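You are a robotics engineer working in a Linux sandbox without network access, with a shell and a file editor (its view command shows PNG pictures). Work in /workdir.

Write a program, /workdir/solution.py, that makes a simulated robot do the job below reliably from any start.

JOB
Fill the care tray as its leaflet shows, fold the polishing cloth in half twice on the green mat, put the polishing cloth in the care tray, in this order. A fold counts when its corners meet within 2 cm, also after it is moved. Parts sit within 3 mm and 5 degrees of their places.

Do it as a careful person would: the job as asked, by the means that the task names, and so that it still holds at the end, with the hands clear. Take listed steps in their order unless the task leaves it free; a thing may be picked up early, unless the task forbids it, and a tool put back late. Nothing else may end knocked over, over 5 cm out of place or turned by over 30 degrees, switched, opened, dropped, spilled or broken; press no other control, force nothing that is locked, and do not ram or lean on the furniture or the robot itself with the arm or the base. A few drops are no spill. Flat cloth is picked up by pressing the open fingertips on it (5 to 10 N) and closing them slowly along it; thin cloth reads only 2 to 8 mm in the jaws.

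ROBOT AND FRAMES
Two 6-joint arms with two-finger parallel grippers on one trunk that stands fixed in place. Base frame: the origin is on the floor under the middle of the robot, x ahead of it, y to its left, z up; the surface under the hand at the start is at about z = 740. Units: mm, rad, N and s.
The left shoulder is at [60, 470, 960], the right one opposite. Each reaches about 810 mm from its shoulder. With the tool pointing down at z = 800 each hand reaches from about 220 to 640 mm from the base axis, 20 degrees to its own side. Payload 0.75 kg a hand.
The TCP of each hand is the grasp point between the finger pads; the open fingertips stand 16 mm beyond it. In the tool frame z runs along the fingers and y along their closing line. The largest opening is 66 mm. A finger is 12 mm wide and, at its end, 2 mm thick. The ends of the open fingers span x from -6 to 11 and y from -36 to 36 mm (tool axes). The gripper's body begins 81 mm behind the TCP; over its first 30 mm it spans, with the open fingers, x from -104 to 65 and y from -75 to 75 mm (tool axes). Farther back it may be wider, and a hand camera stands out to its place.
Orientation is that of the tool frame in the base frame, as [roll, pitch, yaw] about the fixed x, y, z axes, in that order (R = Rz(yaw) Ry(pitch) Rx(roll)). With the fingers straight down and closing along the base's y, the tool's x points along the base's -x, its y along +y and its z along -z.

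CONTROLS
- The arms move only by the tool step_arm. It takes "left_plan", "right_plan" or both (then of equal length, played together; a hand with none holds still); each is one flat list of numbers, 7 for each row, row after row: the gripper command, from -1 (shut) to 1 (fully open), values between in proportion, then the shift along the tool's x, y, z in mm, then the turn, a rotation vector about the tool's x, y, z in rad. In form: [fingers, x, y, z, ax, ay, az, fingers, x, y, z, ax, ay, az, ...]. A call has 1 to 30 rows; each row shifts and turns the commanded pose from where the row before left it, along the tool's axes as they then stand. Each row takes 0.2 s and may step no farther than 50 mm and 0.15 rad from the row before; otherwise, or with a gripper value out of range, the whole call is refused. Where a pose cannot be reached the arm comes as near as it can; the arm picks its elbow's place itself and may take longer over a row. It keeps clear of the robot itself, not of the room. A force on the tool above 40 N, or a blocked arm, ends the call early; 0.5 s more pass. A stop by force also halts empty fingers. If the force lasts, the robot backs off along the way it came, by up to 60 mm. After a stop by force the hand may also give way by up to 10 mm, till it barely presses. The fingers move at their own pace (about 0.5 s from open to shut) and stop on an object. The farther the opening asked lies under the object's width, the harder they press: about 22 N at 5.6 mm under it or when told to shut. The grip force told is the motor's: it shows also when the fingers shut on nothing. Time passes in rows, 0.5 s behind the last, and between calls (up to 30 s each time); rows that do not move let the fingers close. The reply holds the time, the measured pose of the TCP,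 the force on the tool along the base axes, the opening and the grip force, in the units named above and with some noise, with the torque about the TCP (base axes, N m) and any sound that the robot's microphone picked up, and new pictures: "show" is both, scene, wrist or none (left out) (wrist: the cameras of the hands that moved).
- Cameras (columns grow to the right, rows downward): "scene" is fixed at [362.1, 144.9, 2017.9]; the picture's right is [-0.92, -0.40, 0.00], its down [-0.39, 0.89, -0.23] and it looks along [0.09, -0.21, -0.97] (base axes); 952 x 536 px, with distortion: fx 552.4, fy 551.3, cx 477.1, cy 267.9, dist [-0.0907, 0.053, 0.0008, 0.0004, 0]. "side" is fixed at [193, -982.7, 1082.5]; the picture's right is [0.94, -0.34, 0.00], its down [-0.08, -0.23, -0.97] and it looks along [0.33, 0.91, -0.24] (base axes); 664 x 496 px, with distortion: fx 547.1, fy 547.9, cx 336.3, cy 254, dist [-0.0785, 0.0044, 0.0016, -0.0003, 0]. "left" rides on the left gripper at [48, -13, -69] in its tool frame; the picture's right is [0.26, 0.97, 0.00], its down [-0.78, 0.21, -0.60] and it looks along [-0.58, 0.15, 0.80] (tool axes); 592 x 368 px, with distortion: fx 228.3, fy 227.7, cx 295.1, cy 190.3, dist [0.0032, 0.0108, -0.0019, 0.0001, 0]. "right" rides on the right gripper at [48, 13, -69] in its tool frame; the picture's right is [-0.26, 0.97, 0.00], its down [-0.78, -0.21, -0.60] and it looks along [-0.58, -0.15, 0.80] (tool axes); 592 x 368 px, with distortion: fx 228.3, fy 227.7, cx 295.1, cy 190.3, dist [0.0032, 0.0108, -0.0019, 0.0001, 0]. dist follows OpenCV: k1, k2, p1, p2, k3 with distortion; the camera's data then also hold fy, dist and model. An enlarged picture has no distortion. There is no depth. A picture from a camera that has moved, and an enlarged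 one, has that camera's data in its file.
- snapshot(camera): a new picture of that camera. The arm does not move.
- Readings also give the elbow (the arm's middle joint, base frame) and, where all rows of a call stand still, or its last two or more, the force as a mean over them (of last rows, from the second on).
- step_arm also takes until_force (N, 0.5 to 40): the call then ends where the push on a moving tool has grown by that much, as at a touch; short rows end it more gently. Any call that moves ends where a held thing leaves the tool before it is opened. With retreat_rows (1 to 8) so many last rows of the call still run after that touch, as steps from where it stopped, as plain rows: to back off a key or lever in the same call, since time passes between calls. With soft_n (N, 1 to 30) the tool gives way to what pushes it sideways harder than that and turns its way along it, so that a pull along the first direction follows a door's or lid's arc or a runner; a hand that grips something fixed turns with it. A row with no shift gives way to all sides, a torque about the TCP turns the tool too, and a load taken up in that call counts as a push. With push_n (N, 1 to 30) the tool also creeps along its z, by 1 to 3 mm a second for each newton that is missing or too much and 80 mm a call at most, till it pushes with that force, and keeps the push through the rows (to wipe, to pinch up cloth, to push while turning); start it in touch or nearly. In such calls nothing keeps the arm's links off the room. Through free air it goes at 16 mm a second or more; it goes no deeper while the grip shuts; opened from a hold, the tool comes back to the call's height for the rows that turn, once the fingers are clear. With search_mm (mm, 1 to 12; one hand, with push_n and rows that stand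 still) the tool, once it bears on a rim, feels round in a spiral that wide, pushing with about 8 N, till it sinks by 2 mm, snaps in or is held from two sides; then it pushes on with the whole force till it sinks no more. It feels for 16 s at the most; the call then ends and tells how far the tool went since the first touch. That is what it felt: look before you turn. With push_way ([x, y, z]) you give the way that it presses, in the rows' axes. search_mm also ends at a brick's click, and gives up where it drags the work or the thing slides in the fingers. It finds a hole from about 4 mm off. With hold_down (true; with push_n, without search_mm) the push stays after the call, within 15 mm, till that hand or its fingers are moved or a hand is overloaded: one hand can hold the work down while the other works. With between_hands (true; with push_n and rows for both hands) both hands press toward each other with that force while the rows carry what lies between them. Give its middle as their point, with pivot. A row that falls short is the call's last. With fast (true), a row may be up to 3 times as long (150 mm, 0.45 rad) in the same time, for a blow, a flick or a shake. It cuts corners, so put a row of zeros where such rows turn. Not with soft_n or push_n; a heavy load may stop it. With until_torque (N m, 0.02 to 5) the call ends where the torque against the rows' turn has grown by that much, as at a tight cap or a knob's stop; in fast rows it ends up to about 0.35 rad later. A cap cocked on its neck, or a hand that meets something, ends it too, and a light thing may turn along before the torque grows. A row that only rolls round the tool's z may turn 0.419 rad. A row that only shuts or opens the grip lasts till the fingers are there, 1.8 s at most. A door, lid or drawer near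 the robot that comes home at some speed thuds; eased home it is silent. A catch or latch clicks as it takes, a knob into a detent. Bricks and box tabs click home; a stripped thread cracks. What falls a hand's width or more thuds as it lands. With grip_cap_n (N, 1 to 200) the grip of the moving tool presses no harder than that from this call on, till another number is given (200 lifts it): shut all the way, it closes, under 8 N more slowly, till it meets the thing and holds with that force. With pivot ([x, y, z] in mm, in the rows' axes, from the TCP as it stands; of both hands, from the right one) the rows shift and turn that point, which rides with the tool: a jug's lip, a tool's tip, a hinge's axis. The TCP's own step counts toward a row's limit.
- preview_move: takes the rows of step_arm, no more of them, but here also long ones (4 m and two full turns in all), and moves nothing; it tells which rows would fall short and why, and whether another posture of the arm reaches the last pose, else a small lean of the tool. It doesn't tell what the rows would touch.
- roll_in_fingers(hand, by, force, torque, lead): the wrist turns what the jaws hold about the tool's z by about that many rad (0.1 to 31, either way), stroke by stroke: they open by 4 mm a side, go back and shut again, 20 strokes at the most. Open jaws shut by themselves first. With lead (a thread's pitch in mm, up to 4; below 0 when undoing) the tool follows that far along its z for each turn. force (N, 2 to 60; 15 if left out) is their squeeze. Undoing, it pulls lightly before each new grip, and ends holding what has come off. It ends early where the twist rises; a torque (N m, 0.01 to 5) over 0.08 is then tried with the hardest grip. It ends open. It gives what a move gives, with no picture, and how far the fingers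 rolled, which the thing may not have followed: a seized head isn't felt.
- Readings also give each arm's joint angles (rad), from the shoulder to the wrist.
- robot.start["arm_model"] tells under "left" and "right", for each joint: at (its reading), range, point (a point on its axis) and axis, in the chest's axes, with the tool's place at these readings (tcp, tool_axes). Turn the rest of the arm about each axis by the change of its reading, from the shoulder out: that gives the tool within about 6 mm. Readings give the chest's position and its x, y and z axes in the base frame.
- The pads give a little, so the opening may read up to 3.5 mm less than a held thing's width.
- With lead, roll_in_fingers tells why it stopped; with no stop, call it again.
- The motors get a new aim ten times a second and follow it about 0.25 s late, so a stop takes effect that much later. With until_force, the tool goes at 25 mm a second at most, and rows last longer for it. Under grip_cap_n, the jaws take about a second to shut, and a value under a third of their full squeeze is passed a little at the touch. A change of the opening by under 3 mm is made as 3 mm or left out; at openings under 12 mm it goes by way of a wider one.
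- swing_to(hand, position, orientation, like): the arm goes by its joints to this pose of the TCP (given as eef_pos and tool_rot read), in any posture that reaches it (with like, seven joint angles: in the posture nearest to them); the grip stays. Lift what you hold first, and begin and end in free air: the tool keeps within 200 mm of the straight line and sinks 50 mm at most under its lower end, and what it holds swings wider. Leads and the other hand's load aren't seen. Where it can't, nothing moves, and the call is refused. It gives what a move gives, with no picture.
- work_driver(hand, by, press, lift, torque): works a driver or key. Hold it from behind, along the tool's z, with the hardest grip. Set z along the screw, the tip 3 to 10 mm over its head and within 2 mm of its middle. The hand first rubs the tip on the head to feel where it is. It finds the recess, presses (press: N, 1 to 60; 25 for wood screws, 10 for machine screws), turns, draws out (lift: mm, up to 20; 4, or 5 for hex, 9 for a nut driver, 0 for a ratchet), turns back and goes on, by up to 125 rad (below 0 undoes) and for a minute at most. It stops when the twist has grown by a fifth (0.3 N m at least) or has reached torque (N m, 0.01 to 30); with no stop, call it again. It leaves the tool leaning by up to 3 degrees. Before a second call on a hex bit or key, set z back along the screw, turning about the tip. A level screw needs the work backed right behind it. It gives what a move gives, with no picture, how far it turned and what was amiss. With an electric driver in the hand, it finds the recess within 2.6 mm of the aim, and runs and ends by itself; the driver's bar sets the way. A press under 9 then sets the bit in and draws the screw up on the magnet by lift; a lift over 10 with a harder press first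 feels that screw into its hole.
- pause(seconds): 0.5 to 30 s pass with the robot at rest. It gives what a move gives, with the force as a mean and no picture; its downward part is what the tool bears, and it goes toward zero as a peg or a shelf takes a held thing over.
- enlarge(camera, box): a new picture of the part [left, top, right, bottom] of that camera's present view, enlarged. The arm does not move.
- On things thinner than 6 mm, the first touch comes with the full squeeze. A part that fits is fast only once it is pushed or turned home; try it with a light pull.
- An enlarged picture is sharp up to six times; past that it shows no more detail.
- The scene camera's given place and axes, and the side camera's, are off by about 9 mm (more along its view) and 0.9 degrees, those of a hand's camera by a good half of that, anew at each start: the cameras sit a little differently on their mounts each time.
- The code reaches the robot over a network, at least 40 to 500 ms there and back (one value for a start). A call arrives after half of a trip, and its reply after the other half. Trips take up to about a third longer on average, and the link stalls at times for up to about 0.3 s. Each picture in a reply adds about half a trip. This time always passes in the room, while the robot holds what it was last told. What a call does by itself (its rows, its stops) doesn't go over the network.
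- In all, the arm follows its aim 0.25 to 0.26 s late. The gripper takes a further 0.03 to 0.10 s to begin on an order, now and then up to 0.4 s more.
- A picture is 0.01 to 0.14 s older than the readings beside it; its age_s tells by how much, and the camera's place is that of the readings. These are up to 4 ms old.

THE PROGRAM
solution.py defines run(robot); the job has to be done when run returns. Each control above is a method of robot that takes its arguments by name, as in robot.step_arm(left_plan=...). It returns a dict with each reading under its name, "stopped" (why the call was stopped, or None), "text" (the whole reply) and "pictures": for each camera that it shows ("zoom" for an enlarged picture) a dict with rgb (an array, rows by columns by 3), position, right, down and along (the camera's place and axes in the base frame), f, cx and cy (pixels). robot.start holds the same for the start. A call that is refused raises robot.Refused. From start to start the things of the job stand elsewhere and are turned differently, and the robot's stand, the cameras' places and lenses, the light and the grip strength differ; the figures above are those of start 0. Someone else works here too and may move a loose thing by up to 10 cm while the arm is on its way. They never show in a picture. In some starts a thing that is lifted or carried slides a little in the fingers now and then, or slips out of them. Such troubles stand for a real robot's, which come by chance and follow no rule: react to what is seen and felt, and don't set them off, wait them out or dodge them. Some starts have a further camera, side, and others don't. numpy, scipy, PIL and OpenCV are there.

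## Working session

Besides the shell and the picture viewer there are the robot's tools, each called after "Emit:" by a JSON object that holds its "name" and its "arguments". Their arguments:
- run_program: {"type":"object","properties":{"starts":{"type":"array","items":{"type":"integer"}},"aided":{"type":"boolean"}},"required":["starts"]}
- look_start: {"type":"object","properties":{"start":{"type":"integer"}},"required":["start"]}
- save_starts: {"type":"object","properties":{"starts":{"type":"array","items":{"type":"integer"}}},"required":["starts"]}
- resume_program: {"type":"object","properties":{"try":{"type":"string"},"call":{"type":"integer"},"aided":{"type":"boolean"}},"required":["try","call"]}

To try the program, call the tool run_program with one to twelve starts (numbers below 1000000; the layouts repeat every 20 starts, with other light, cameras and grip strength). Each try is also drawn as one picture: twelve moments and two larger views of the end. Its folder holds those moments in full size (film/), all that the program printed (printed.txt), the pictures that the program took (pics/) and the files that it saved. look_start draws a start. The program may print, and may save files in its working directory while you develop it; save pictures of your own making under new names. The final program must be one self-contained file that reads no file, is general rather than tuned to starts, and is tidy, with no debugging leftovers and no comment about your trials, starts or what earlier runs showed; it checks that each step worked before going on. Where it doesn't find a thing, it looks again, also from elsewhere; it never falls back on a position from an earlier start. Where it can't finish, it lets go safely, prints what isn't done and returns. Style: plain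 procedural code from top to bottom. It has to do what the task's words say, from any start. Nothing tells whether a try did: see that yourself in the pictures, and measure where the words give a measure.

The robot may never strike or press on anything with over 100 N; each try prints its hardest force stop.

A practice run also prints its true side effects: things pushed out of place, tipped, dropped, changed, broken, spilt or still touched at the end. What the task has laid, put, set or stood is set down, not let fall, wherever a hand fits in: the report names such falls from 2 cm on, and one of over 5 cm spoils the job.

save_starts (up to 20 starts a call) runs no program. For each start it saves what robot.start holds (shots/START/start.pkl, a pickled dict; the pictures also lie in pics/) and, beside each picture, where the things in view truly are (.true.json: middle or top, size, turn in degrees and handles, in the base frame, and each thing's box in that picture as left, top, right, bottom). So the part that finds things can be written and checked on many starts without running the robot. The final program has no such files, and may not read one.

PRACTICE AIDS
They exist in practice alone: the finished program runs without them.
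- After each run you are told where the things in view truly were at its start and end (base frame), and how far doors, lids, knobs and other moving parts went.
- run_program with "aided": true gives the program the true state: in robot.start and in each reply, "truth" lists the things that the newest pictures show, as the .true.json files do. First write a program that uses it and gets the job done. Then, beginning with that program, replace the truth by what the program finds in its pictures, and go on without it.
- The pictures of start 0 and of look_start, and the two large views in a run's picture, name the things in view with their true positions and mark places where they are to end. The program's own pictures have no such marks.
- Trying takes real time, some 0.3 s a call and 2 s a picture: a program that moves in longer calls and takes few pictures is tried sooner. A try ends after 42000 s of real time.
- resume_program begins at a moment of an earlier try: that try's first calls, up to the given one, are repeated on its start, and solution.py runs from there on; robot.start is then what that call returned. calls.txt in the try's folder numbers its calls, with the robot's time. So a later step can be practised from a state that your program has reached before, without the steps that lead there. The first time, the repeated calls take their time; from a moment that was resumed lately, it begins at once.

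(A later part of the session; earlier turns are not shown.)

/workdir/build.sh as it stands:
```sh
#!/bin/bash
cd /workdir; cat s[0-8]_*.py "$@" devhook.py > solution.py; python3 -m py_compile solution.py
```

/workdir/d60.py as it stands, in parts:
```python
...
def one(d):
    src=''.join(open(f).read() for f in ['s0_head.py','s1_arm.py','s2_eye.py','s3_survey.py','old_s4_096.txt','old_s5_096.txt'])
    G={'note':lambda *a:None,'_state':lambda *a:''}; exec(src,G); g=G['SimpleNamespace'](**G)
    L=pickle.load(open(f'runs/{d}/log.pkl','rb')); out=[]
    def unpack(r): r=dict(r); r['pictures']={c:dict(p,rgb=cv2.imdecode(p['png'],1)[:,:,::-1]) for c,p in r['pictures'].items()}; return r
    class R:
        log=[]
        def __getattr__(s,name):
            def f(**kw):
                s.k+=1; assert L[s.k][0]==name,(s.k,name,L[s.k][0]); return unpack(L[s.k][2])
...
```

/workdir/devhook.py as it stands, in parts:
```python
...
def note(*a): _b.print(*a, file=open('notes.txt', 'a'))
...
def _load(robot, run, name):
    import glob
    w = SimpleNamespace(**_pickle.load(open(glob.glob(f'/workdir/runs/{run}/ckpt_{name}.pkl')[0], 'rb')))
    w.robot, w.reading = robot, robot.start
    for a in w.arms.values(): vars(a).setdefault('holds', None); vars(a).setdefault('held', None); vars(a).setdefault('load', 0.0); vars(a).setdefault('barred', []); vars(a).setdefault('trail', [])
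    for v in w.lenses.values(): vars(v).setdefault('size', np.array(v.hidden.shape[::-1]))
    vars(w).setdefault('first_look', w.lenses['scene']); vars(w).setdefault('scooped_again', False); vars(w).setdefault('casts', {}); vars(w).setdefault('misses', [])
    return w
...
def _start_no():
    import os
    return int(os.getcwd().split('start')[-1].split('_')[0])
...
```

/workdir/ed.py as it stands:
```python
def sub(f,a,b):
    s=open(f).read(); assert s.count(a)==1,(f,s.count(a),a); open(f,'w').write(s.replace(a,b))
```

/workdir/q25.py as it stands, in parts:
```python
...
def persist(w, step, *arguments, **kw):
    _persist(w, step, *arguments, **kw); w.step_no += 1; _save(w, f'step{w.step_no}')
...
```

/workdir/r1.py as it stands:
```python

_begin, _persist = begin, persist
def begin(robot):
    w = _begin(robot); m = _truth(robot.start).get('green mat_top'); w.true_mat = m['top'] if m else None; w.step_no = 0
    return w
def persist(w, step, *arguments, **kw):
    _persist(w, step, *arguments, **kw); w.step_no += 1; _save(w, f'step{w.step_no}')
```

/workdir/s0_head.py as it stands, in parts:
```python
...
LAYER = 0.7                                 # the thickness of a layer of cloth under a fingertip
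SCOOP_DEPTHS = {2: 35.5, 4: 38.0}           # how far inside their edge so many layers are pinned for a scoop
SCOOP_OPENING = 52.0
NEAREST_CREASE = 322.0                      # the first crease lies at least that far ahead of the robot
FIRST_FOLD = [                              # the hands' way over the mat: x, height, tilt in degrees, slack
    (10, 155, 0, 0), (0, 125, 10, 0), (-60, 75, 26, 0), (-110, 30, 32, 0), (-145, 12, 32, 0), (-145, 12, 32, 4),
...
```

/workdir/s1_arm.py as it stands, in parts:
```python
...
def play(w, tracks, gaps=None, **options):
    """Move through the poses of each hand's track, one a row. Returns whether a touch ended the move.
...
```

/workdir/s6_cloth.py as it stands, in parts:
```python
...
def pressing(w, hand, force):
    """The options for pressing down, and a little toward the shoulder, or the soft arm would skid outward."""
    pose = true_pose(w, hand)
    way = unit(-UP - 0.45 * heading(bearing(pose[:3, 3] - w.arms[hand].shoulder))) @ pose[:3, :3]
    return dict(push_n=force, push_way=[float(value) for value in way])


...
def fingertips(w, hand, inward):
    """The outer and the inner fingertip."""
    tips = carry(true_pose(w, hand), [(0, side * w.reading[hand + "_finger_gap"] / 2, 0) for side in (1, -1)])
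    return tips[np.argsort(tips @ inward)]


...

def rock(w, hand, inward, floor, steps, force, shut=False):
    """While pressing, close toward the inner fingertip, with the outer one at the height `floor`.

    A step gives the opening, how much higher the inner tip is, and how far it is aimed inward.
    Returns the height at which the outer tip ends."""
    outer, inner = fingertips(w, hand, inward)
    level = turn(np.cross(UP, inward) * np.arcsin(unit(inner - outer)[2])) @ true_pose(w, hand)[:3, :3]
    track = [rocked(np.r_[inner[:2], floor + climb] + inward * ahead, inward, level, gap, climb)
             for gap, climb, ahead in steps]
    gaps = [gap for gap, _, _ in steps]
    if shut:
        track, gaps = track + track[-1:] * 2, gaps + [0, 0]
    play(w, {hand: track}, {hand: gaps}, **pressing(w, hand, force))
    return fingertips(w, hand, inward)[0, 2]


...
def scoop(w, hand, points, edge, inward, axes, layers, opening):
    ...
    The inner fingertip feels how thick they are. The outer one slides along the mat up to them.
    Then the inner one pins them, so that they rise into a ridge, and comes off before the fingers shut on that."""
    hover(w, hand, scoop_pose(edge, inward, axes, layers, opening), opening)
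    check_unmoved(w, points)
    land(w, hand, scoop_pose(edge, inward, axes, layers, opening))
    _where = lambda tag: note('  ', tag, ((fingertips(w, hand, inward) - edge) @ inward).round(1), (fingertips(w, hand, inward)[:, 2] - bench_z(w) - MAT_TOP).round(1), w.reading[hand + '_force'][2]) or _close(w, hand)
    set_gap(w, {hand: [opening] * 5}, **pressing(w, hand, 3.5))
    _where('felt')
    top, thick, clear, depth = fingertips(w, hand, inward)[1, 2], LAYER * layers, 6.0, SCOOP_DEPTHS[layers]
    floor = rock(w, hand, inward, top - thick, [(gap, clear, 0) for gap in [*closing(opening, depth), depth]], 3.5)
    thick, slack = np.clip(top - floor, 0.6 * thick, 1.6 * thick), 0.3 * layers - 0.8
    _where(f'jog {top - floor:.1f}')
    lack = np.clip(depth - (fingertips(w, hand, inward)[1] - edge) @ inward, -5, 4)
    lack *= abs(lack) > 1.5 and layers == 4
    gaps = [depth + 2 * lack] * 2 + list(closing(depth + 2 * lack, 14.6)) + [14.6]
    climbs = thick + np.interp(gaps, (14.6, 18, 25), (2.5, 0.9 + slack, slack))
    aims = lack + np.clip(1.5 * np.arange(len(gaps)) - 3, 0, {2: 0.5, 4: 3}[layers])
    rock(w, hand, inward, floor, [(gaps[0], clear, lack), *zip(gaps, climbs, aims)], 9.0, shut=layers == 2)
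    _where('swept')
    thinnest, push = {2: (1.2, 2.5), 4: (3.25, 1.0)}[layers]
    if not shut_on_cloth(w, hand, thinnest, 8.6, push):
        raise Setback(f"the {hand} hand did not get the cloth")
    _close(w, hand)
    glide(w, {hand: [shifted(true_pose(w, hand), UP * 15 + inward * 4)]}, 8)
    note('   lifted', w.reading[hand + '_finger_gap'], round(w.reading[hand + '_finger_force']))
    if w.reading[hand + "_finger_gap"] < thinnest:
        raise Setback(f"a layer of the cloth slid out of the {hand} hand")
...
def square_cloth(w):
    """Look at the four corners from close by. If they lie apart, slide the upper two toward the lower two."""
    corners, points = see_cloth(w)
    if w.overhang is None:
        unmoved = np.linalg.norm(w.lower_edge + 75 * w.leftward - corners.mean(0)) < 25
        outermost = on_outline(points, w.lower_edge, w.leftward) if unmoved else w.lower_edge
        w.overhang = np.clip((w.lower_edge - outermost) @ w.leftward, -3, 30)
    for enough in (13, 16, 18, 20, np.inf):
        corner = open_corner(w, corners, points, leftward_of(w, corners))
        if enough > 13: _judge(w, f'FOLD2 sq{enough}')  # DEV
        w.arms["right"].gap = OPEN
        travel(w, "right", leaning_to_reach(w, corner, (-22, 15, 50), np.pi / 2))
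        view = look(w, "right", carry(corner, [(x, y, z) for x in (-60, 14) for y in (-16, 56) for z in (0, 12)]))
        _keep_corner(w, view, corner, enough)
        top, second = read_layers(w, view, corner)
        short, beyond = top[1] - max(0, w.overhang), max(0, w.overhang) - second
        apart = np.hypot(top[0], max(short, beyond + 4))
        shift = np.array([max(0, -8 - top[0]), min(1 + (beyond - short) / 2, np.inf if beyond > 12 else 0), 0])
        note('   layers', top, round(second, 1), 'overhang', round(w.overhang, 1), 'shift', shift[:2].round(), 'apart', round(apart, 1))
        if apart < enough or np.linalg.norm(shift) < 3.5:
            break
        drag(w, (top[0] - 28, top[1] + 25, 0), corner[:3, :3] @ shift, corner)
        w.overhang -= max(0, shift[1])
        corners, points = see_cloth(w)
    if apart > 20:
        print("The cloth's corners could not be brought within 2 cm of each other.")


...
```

Emit:
{"name": "resume_program", "arguments": {"try": "109_start507", "call": 77, "aided": true}}

```text
start 507: the program ran to its end; ended at 245 s after 24 calls; force stops 0; side effects: none; picture: runs/114_start507/film.png
truly, at the start (base frame, mm): polish tin middle [297.0, 352.0, 758.0], turned -122.0 degrees; oil bottle middle [494.0, 353.0, 784.0], turned -66.0 degrees; wax brush middle [674.0, 273.0, 781.0], turned -173.0 degrees; beech touch up pen middle [450.0, 270.0, 792.0], turned -90.0 degrees; white touch up pen middle [450.0, 350.0, 792.0], turned -90.0 degrees; beech filler stick middle [375.0, 408.0, 770.0], turned 78.0 degrees; white filler stick middle [296.0, 229.0, 770.0], turned 102.0 degrees; polishing cloth middle [425.0, 51.0, 744.0], its own corners [[266.0, 169.0, 743.0], [299.0, -107.0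, 743.0], [582.0, -59.0, 743.0], [553.0, 196.0, 743.0]], 94% lying open; green mat top [420.0, 35.0, 742.0], turned -90.0 degrees; care tray top [476.0, -270.0, 744.0], turned -90.0 degrees; care tray middle [420.0, -270.0, 755.0], turned -90.0 degrees
truly, at the end (base frame, mm): polish tin middle [297.0, 352.0, 758.0], turned -122.0 degrees; oil bottle middle [494.0, 353.0, 784.0], turned -66.0 degrees; wax brush middle [674.0, 273.0, 781.0], turned -173.0 degrees; beech touch up pen middle [450.0, 270.0, 792.0], turned -90.0 degrees; white touch up pen middle [450.0, 350.0, 792.0], turned -90.0 degrees; beech filler stick middle [375.0, 408.0, 770.0], turned 78.0 degrees; white filler stick middle [296.0, 229.0, 770.0], turned 102.0 degrees; polishing cloth middle [372.0, -28.0, 746.0], its own corners [[429.0, -97.0, 752.0], [443.0, -96.0, 743.0], [443.0, -94.0, 745.0], [432.0, -102.0, 748.0]], 28% lying open; green mat top [420.0, 35.0, 742.0], turned -90.0 degrees; care tray top [476.0, -270.0, 744.0], turned -90.0 degrees; riser side middle [315.0, -580.0, 780.0], turned 90.0 degrees; riser divider middle [385.0, -580.0, 780.0], turned 90.0 degrees; riser side middle [455.0, -580.0, 780.0], turned 90.0 degrees; small drawer box middle [520.0, 630.0, 762.0], turned -90.0 degrees; care tray middle [420.0, -270.0, 755.0], turned -90.0 degrees; riser back middle [615.0, -660.0, 780.0], turned -90.0 degrees
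cpu 1.5
```

```bash
cd /workdir; for d in $(ls runs | tail -2); do echo == $d; grep -v 'cloth\|outside' runs/$d/notes.txt; done
```

```text
== 113_start503
variant S
fold 2: left lean 0 tilt 0 pull 60 length 289
   land left [0.5 0.1]
   felt [-11.9  39.9] [3.3 2.5] [0.9, -0.1, 3.2] 51.8
   jog 1.6 [ 0.8 36. ] [0.8 6.6] [-0.8, 4.5, 13.9] 35.6
   pinned [ 0.5 35.7] [0.4 2.2] [-3.4, 5.1, 10.2] 35.3
   gap 32 [ 4.4 36.4] [0.7 2.1] [-3.5, 5.2, 13.4] 32.0
   gap 29 [ 8.4 36.1] [1.  2.3] [-1.7, 4.0, 11.3] 27.7
   gap 25 [12.2 37. ] [0.7 2.3] [-0.4, 2.1, 9.2] 24.8
   gap 22 [16.9 37.1] [0.5 2.3] [-2.6, 4.1, 15.4] 20.2
   gap 18 [20.8 37.3] [0.5 2.6] [-0.8, 1.9, 16.4] 16.6
   gap 15 [20.7 33.1] [0.8 4.4] [-2.3, 5.3, 16.6] 13.0
   closed 13.0 1
   shut 4.3 33
   swept [29.  33.1] [1.4 2.6] [1.1, 2.1, 9.7] 4.3
   lifted 4.3 33
   pulled [-3. 50.  0.] yaw -91.5 taut 263.2
FOLD1 gaps 4 3 [-4, -1, 0] [-1, -2, -2] top 758.0
   laid [ 2.  4. -3.] 4.3
FOLD2 worst 20 from FR: NR [-1, -2, -2] NL [-12, 12, 7] FL [-8, 5, 5] top 761.0
== 114_start507
variant S
fold 2: left lean 0 tilt 18 pull 0 length 289
   land left [-2.6 -0.4]
   felt [-12.4  39.3] [3.3 2.7] [0.9, -1.4, 12.3] 51.7
   jog 1.4 [ 1.  36.7] [1.3 7.3] [-0.4, 2.8, 14.3] 36.2
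   pinned [ 0.4 36.2] [1.  2.6] [-1.5, 2.1, 8.6] 35.8
   gap 32 [ 3.7 35.2] [1.3 2.4] [-3.9, 4.6, 13.1] 31.5
   gap 29 [ 6.7 34.8] [1.2 2.4] [-2.7, 3.2, 16.0] 28.1
   gap 25 [ 9.8 35. ] [1.4 2.6] [-0.7, 2.6, 8.8] 25.2
   gap 22 [14.2 35.1] [1.  2.5] [-1.3, 2.7, 14.8] 20.9
   gap 18 [19.2 37.2] [0.8 3.1] [0.3, -0.4, 12.0] 18.2
   gap 15 [22.7 36.2] [1.4 5.3] [1.7, -0.4, 7.9] 14.0
   closed 14.0 0
   weak 6.1 7.4
   shut 4.7 33
   swept [26.7 31.2] [1.4 2.7] [0.6, 1.2, 4.7] 4.7
   lifted 4.5 32
   laid [-1. -1.  0.] 4.3
FOLD2 worst 17 from FR: NR [0, -2, -2] NL [-14, -3, 7] FL [-11, -8, 3] top 762.0
```

```bash
cd /workdir; python3 - <<'EOF'
from ed import sub
f='s6_cloth.py'
sub(f,'def rock(w, hand, inward, floor, steps, force, shut=False):','def rock(w, hand, inward, floor, steps, force):')
sub(f,'''    gaps = [gap for gap, _, _ in steps]
    if shut:
        track, gaps = track + track[-1:] * 2, gaps + [0, 0]
    play(w, {hand: track}, {hand: gaps}, **pressing(w, hand, force))
    return fingertips(w, hand, inward)[0, 2]
''','''    play(w, {hand: track}, {hand: [gap for gap, _, _ in steps]}, **pressing(w, hand, force))
    return fingertips(w, hand, inward)[0, 2]


def sweep_steps(first, thick, slack):
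    """The openings of a sweep, and how much higher the inner fingertip is at each: it comes off toward the end."""
    gaps = closing(first, 14.6)
    return list(zip(gaps, thick + np.interp(gaps, (14.6, 18, 25), (2.5, 0.9 + slack, slack))))


def sweep_two(w, hand, inward, floor, thick):
    """Sweep in short calls. Each makes up for the tilt that friction has left out, so that the pin stays firm."""
    steps = [(gap, climb, 0) for gap, climb in sweep_steps(SCOOP_DEPTHS[2], thick, -0.2)]
    rock(w, hand, inward, floor, [(SCOOP_DEPTHS[2], TIP_CLEAR, 0)] + steps[:1] * 3, 9.0)
    for last, step in zip(steps, steps[1:]):
        rock(w, hand, inward, floor, [last, step, step], 9.0)
        note('   step', round(step[0]), (fingertips(w, hand, inward) @ inward).round(1), np.diff(fingertips(w, hand, inward)[:, 2]).round(1), round(step[1], 1))


def sweep_four(w, hand, inward, floor, thick, lack):
    """Set the pin by `lack` farther in, and sweep in one call, aimed inward against the thick stack's push."""
    steps = sweep_steps(SCOOP_DEPTHS[4] + 2 * lack, thick, 0.4)
    steps = [(steps[0][0], TIP_CLEAR)] + steps[:1] * 2 + steps + steps[-1:]
    aims = lack + np.clip(1.5 * np.arange(len(steps)) - 4.5, 0, 3)
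    rock(w, hand, inward, floor, [(*step, aim) for step, aim in zip(steps, aims)], 9.0)
''')
sub(f,'''    top, thick, clear, depth = fingertips(w, hand, inward)[1, 2], LAYER * layers, 6.0, SCOOP_DEPTHS[layers]
    floor = rock(w, hand, inward, top - thick, [(gap, clear, 0) for gap in [*closing(opening, depth), depth]], 3.5)
    thick, slack = np.clip(top - floor, 0.6 * thick, 1.6 * thick), 0.3 * layers - 0.8
    _where(f'jog {top - floor:.1f}')
    lack = np.clip(depth - (fingertips(w, hand, inward)[1] - edge) @ inward, -5, 4)
    lack *= abs(lack) > 1.5 and layers == 4
    gaps = [depth + 2 * lack] * 2 + list(closing(depth + 2 * lack, 14.6)) + [14.6]
    climbs = thick + np.interp(gaps, (14.6, 18, 25), (2.5, 0.9 + slack, slack))
    aims = lack + np.clip(1.5 * np.arange(len(gaps)) - 3, 0, {2: 0.5, 4: 3}[layers])
    rock(w, hand, inward, floor, [(gaps[0], clear, lack), *zip(gaps, climbs, aims)], 9.0, shut=layers == 2)
''','''    top, thick, depth = fingertips(w, hand, inward)[1, 2], LAYER * layers, SCOOP_DEPTHS[layers]
    floor = rock(w, hand, inward, top - thick, [(gap, TIP_CLEAR, 0) for gap in [*closing(opening, depth), depth]], 3.5)
    thick = np.clip(top - floor, 0.6 * thick, 1.6 * thick)
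    _where(f'jog {top - floor:.1f}')
    if layers == 2:
        sweep_two(w, hand, inward, floor, thick)
    else:
        lack = np.clip(depth - (fingertips(w, hand, inward)[1] - edge) @ inward, -5, 4)
        sweep_four(w, hand, inward, floor, thick, lack if abs(lack) > 1.5 else 0)
''')
sub(f,'''    for enough in (13, 16, 18, 20, np.inf):
''','''    overhang = max(0, w.overhang)
    for enough in (13, 16, 18, 20, np.inf):
''')
sub(f,'''        short, beyond = top[1] - max(0, w.overhang), max(0, w.overhang) - second
''','''        short, beyond = top[1] - overhang, overhang - second
''')
sub(f,"'overhang', round(w.overhang, 1), 'shift'","'overhang', round(overhang, 1), 'shift'")
sub(f,'''        w.overhang -= max(0, shift[1])
''','''        overhang = max(0, overhang - max(0, shift[1])) + max(0, -0.7 * shift[1] - second)
        w.overhang -= max(0, shift[1])
''')
sub('s0_head.py','SCOOP_OPENING = 52.0\n','SCOOP_OPENING = 52.0\nTIP_CLEAR = 6.0                             # a fingertip that high over the mat is off the cloth\n')
EOF
python3 - <<'EOF'
import numpy as np
closing=lambda f,l: np.linspace(f,l,1+int((f-l)/3.3))
for lack in (0,3.2,-4):
    depth,thick,slack=38,2.9,0.4
    gaps=[depth+2*lack]*2+list(closing(depth+2*lack,14.6))+[14.6]; climbs=thick+np.interp(gaps,(14.6,18,25),(2.5,.9+slack,slack)); aims=lack+np.clip(1.5*np.arange(len(gaps))-3,0,3)
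    old=np.array([(gaps[0],6,lack),*zip(gaps,climbs,aims)])
    g=closing(depth+2*lack,14.6); steps=list(zip(g,thick+np.interp(g,(14.6,18,25),(2.5,.9+slack,slack))))
    steps=[(steps[0][0],6)]+steps[:1]*2+steps+steps[-1:]; a=lack+np.clip(1.5*np.arange(len(steps))-4.5,0,3)
    print(np.abs(old-np.array([(*s,x) for s,x in zip(steps,a)])).max())
EOF
cat > q29.py <<'EOF'

STATES = {503: ('108', 'step10'), 461: ('104', 'step10'), 470: ('104', 'step10'), 463: ('104', 'step10'), 413: ('098', 'step10'), 414: ('098', 'step10'),
          406: ('096', 'step9'), 410: ('096', 'step9'), 507: ('109', 'step9'), 509: ('109', 'step9'), 501: ('108', 'step10'), 505: ('108', 'step10'), 474: ('104', 'step10'), 466: ('104', 'step10')}
def run(robot):
    n = _start_no(); w = _load(robot, f'{STATES[n][0]}_start{n}', STATES[n][1]); w.robot.start.setdefault('truth', [])
    persist(w, change_cloth, fold_second, "folded once", "folded twice")
    persist(w, square_cloth)
    persist(w, change_cloth, stow_cloth, "folded twice", "in the tray")
EOF
./build.sh q29.py
```

```text
0.0
0.0
0.0
```

Emit:
{"name": "resume_program", "arguments": {"try": "109_start507", "call": 77, "aided": true}}

```text
start 507: the program ran to its end; ended at 296 s after 53 calls; force stops 1, the hardest at 43 N; side effects: none; picture: runs/115_start507/film.png
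truly, at the start (base frame, mm): polish tin middle [297.0, 352.0, 758.0], turned -122.0 degrees; oil bottle middle [494.0, 353.0, 784.0], turned -66.0 degrees; wax brush middle [674.0, 273.0, 781.0], turned -173.0 degrees; beech touch up pen middle [450.0, 270.0, 792.0], turned -90.0 degrees; white touch up pen middle [450.0, 350.0, 792.0], turned -90.0 degrees; beech filler stick middle [375.0, 408.0, 770.0], turned 78.0 degrees; white filler stick middle [296.0, 229.0, 770.0], turned 102.0 degrees; polishing cloth middle [425.0, 51.0, 744.0], its own corners [[266.0, 169.0, 743.0], [299.0, -107.0, 743.0], [582.0, -59.0, 743.0], [553.0, 196.0, 743.0]], 94% lying open; green mat top [420.0, 35.0, 742.0], turned -90.0 degrees; care tray top [476.0, -270.0, 744.0], turned -90.0 degrees; care tray middle [420.0, -270.0, 755.0], turned -90.0 degrees
truly, at the end (base frame, mm): polish tin middle [297.0, 352.0, 758.0], turned -122.0 degrees; oil bottle middle [494.0, 353.0, 784.0], turned -66.0 degrees; wax brush middle [674.0, 273.0, 781.0], turned -173.0 degrees; beech touch up pen middle [450.0, 270.0, 792.0], turned -90.0 degrees; white touch up pen middle [450.0, 350.0, 792.0], turned -90.0 degrees; beech filler stick middle [375.0, 408.0, 770.0], turned 78.0 degrees; white filler stick middle [296.0, 229.0, 770.0], turned 102.0 degrees; polishing cloth middle [473.0, -283.0, 748.0], its own corners [[543.0, -347.0, 753.0], [541.0, -346.0, 745.0], [542.0, -349.0, 747.0], [540.0, -352.0, 750.0]], 27% lying open; green mat top [420.0, 35.0, 742.0], turned -90.0 degrees; care tray top [476.0, -270.0, 744.0], turned -90.0 degrees; riser side middle [315.0, -580.0, 780.0], turned 90.0 degrees; riser divider middle [385.0, -580.0, 780.0], turned 90.0 degrees; riser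 side middle [455.0, -580.0, 780.0], turned 90.0 degrees; small drawer box middle [520.0, 630.0, 762.0], turned -90.0 degrees; care tray middle [420.0, -270.0, 755.0], turned -90.0 degrees; riser back middle [615.0, -660.0, 780.0], turned -90.0 degrees
cpu 3.7
```

```bash
cd /workdir; for d in $(ls runs | tail -1); do echo == $d; grep -v 'cloth\|outside' runs/$d/notes.txt; done
```

```text
== 115_start507
fold 2: left lean 0 tilt 18 pull 0 length 289
   land left [-1.1  0.4]
   felt [-12.7  38.8] [3.4 2.6] 11.6
   jog 1.3 [-4.2 32.1] [1.2 6.8] 10.5
   step 32 [-183.4 -151.9] [1.3] 1.1
   step 29 [-180.7 -153.2] [0.9] 1.1
   step 25 [-175.9 -151.2] [1.2] 1.1
   step 22 [-172.4 -151.4] [1.5] 1.6
   step 18 [-167.2 -148.9] [2.1] 2.0
   step 15 [-164.7 -150.8] [3.8] 3.8
   swept [22.4 36.3] [1.3 5.1] 12.2
   closed 14.4 0
   shut 4.9 33
   lifted 4.7 32
   laid [-0.  0. -2.] 4.3
FOLD2 worst 17 from FR: NR [-1, -2, -2] NL [-10, 5, 10] FL [-9, -1, 4] top 760.0
   corner [[-10, 8], [-1, 1], [0, 3], [-9, 2]]
   layers [-8.5  8.8] 2.0 overhang 0 shift [ 0. -4.] apart 12.2
   tray [-0.15 -0.12  0.06]
carry: lean 0.0 overhang -0.7
   land right [-0.4  2.9]
   land right [ 1.1 -1.6]
   felt [-12.1  39.7] [4.  4.7] 7.7
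   jog 3.2 [-4.2 33.9] [1.5 6.9] 11.4
   !! 41 stopped in row 16 (right hand): the force on the tool passed its limit at 43 N (the readings are from after th
   swept [19.7 33.6] [2.2 8. ] 11.7
   closed 15.1 2
   shut 3.8 33
   lifted 3.8 32
   tray [-0.17  0.01 -0.12]
   over 3.8
BAY worst 8 from FR: NR [-1, 3, -2] NL [1, 2, 6] FL [-2, -3, 3] top 759.0
   hull in bay [[-80.0, 56.0], [-74.0, -82.0], [66.0, -81.0], [62.0, 65.0]]
```

```bash
cd /workdir; ./build.sh r1.py; df -h /workdir | tail -1
```

```text
/dev/vda        252G   49G   33G  60% /
```

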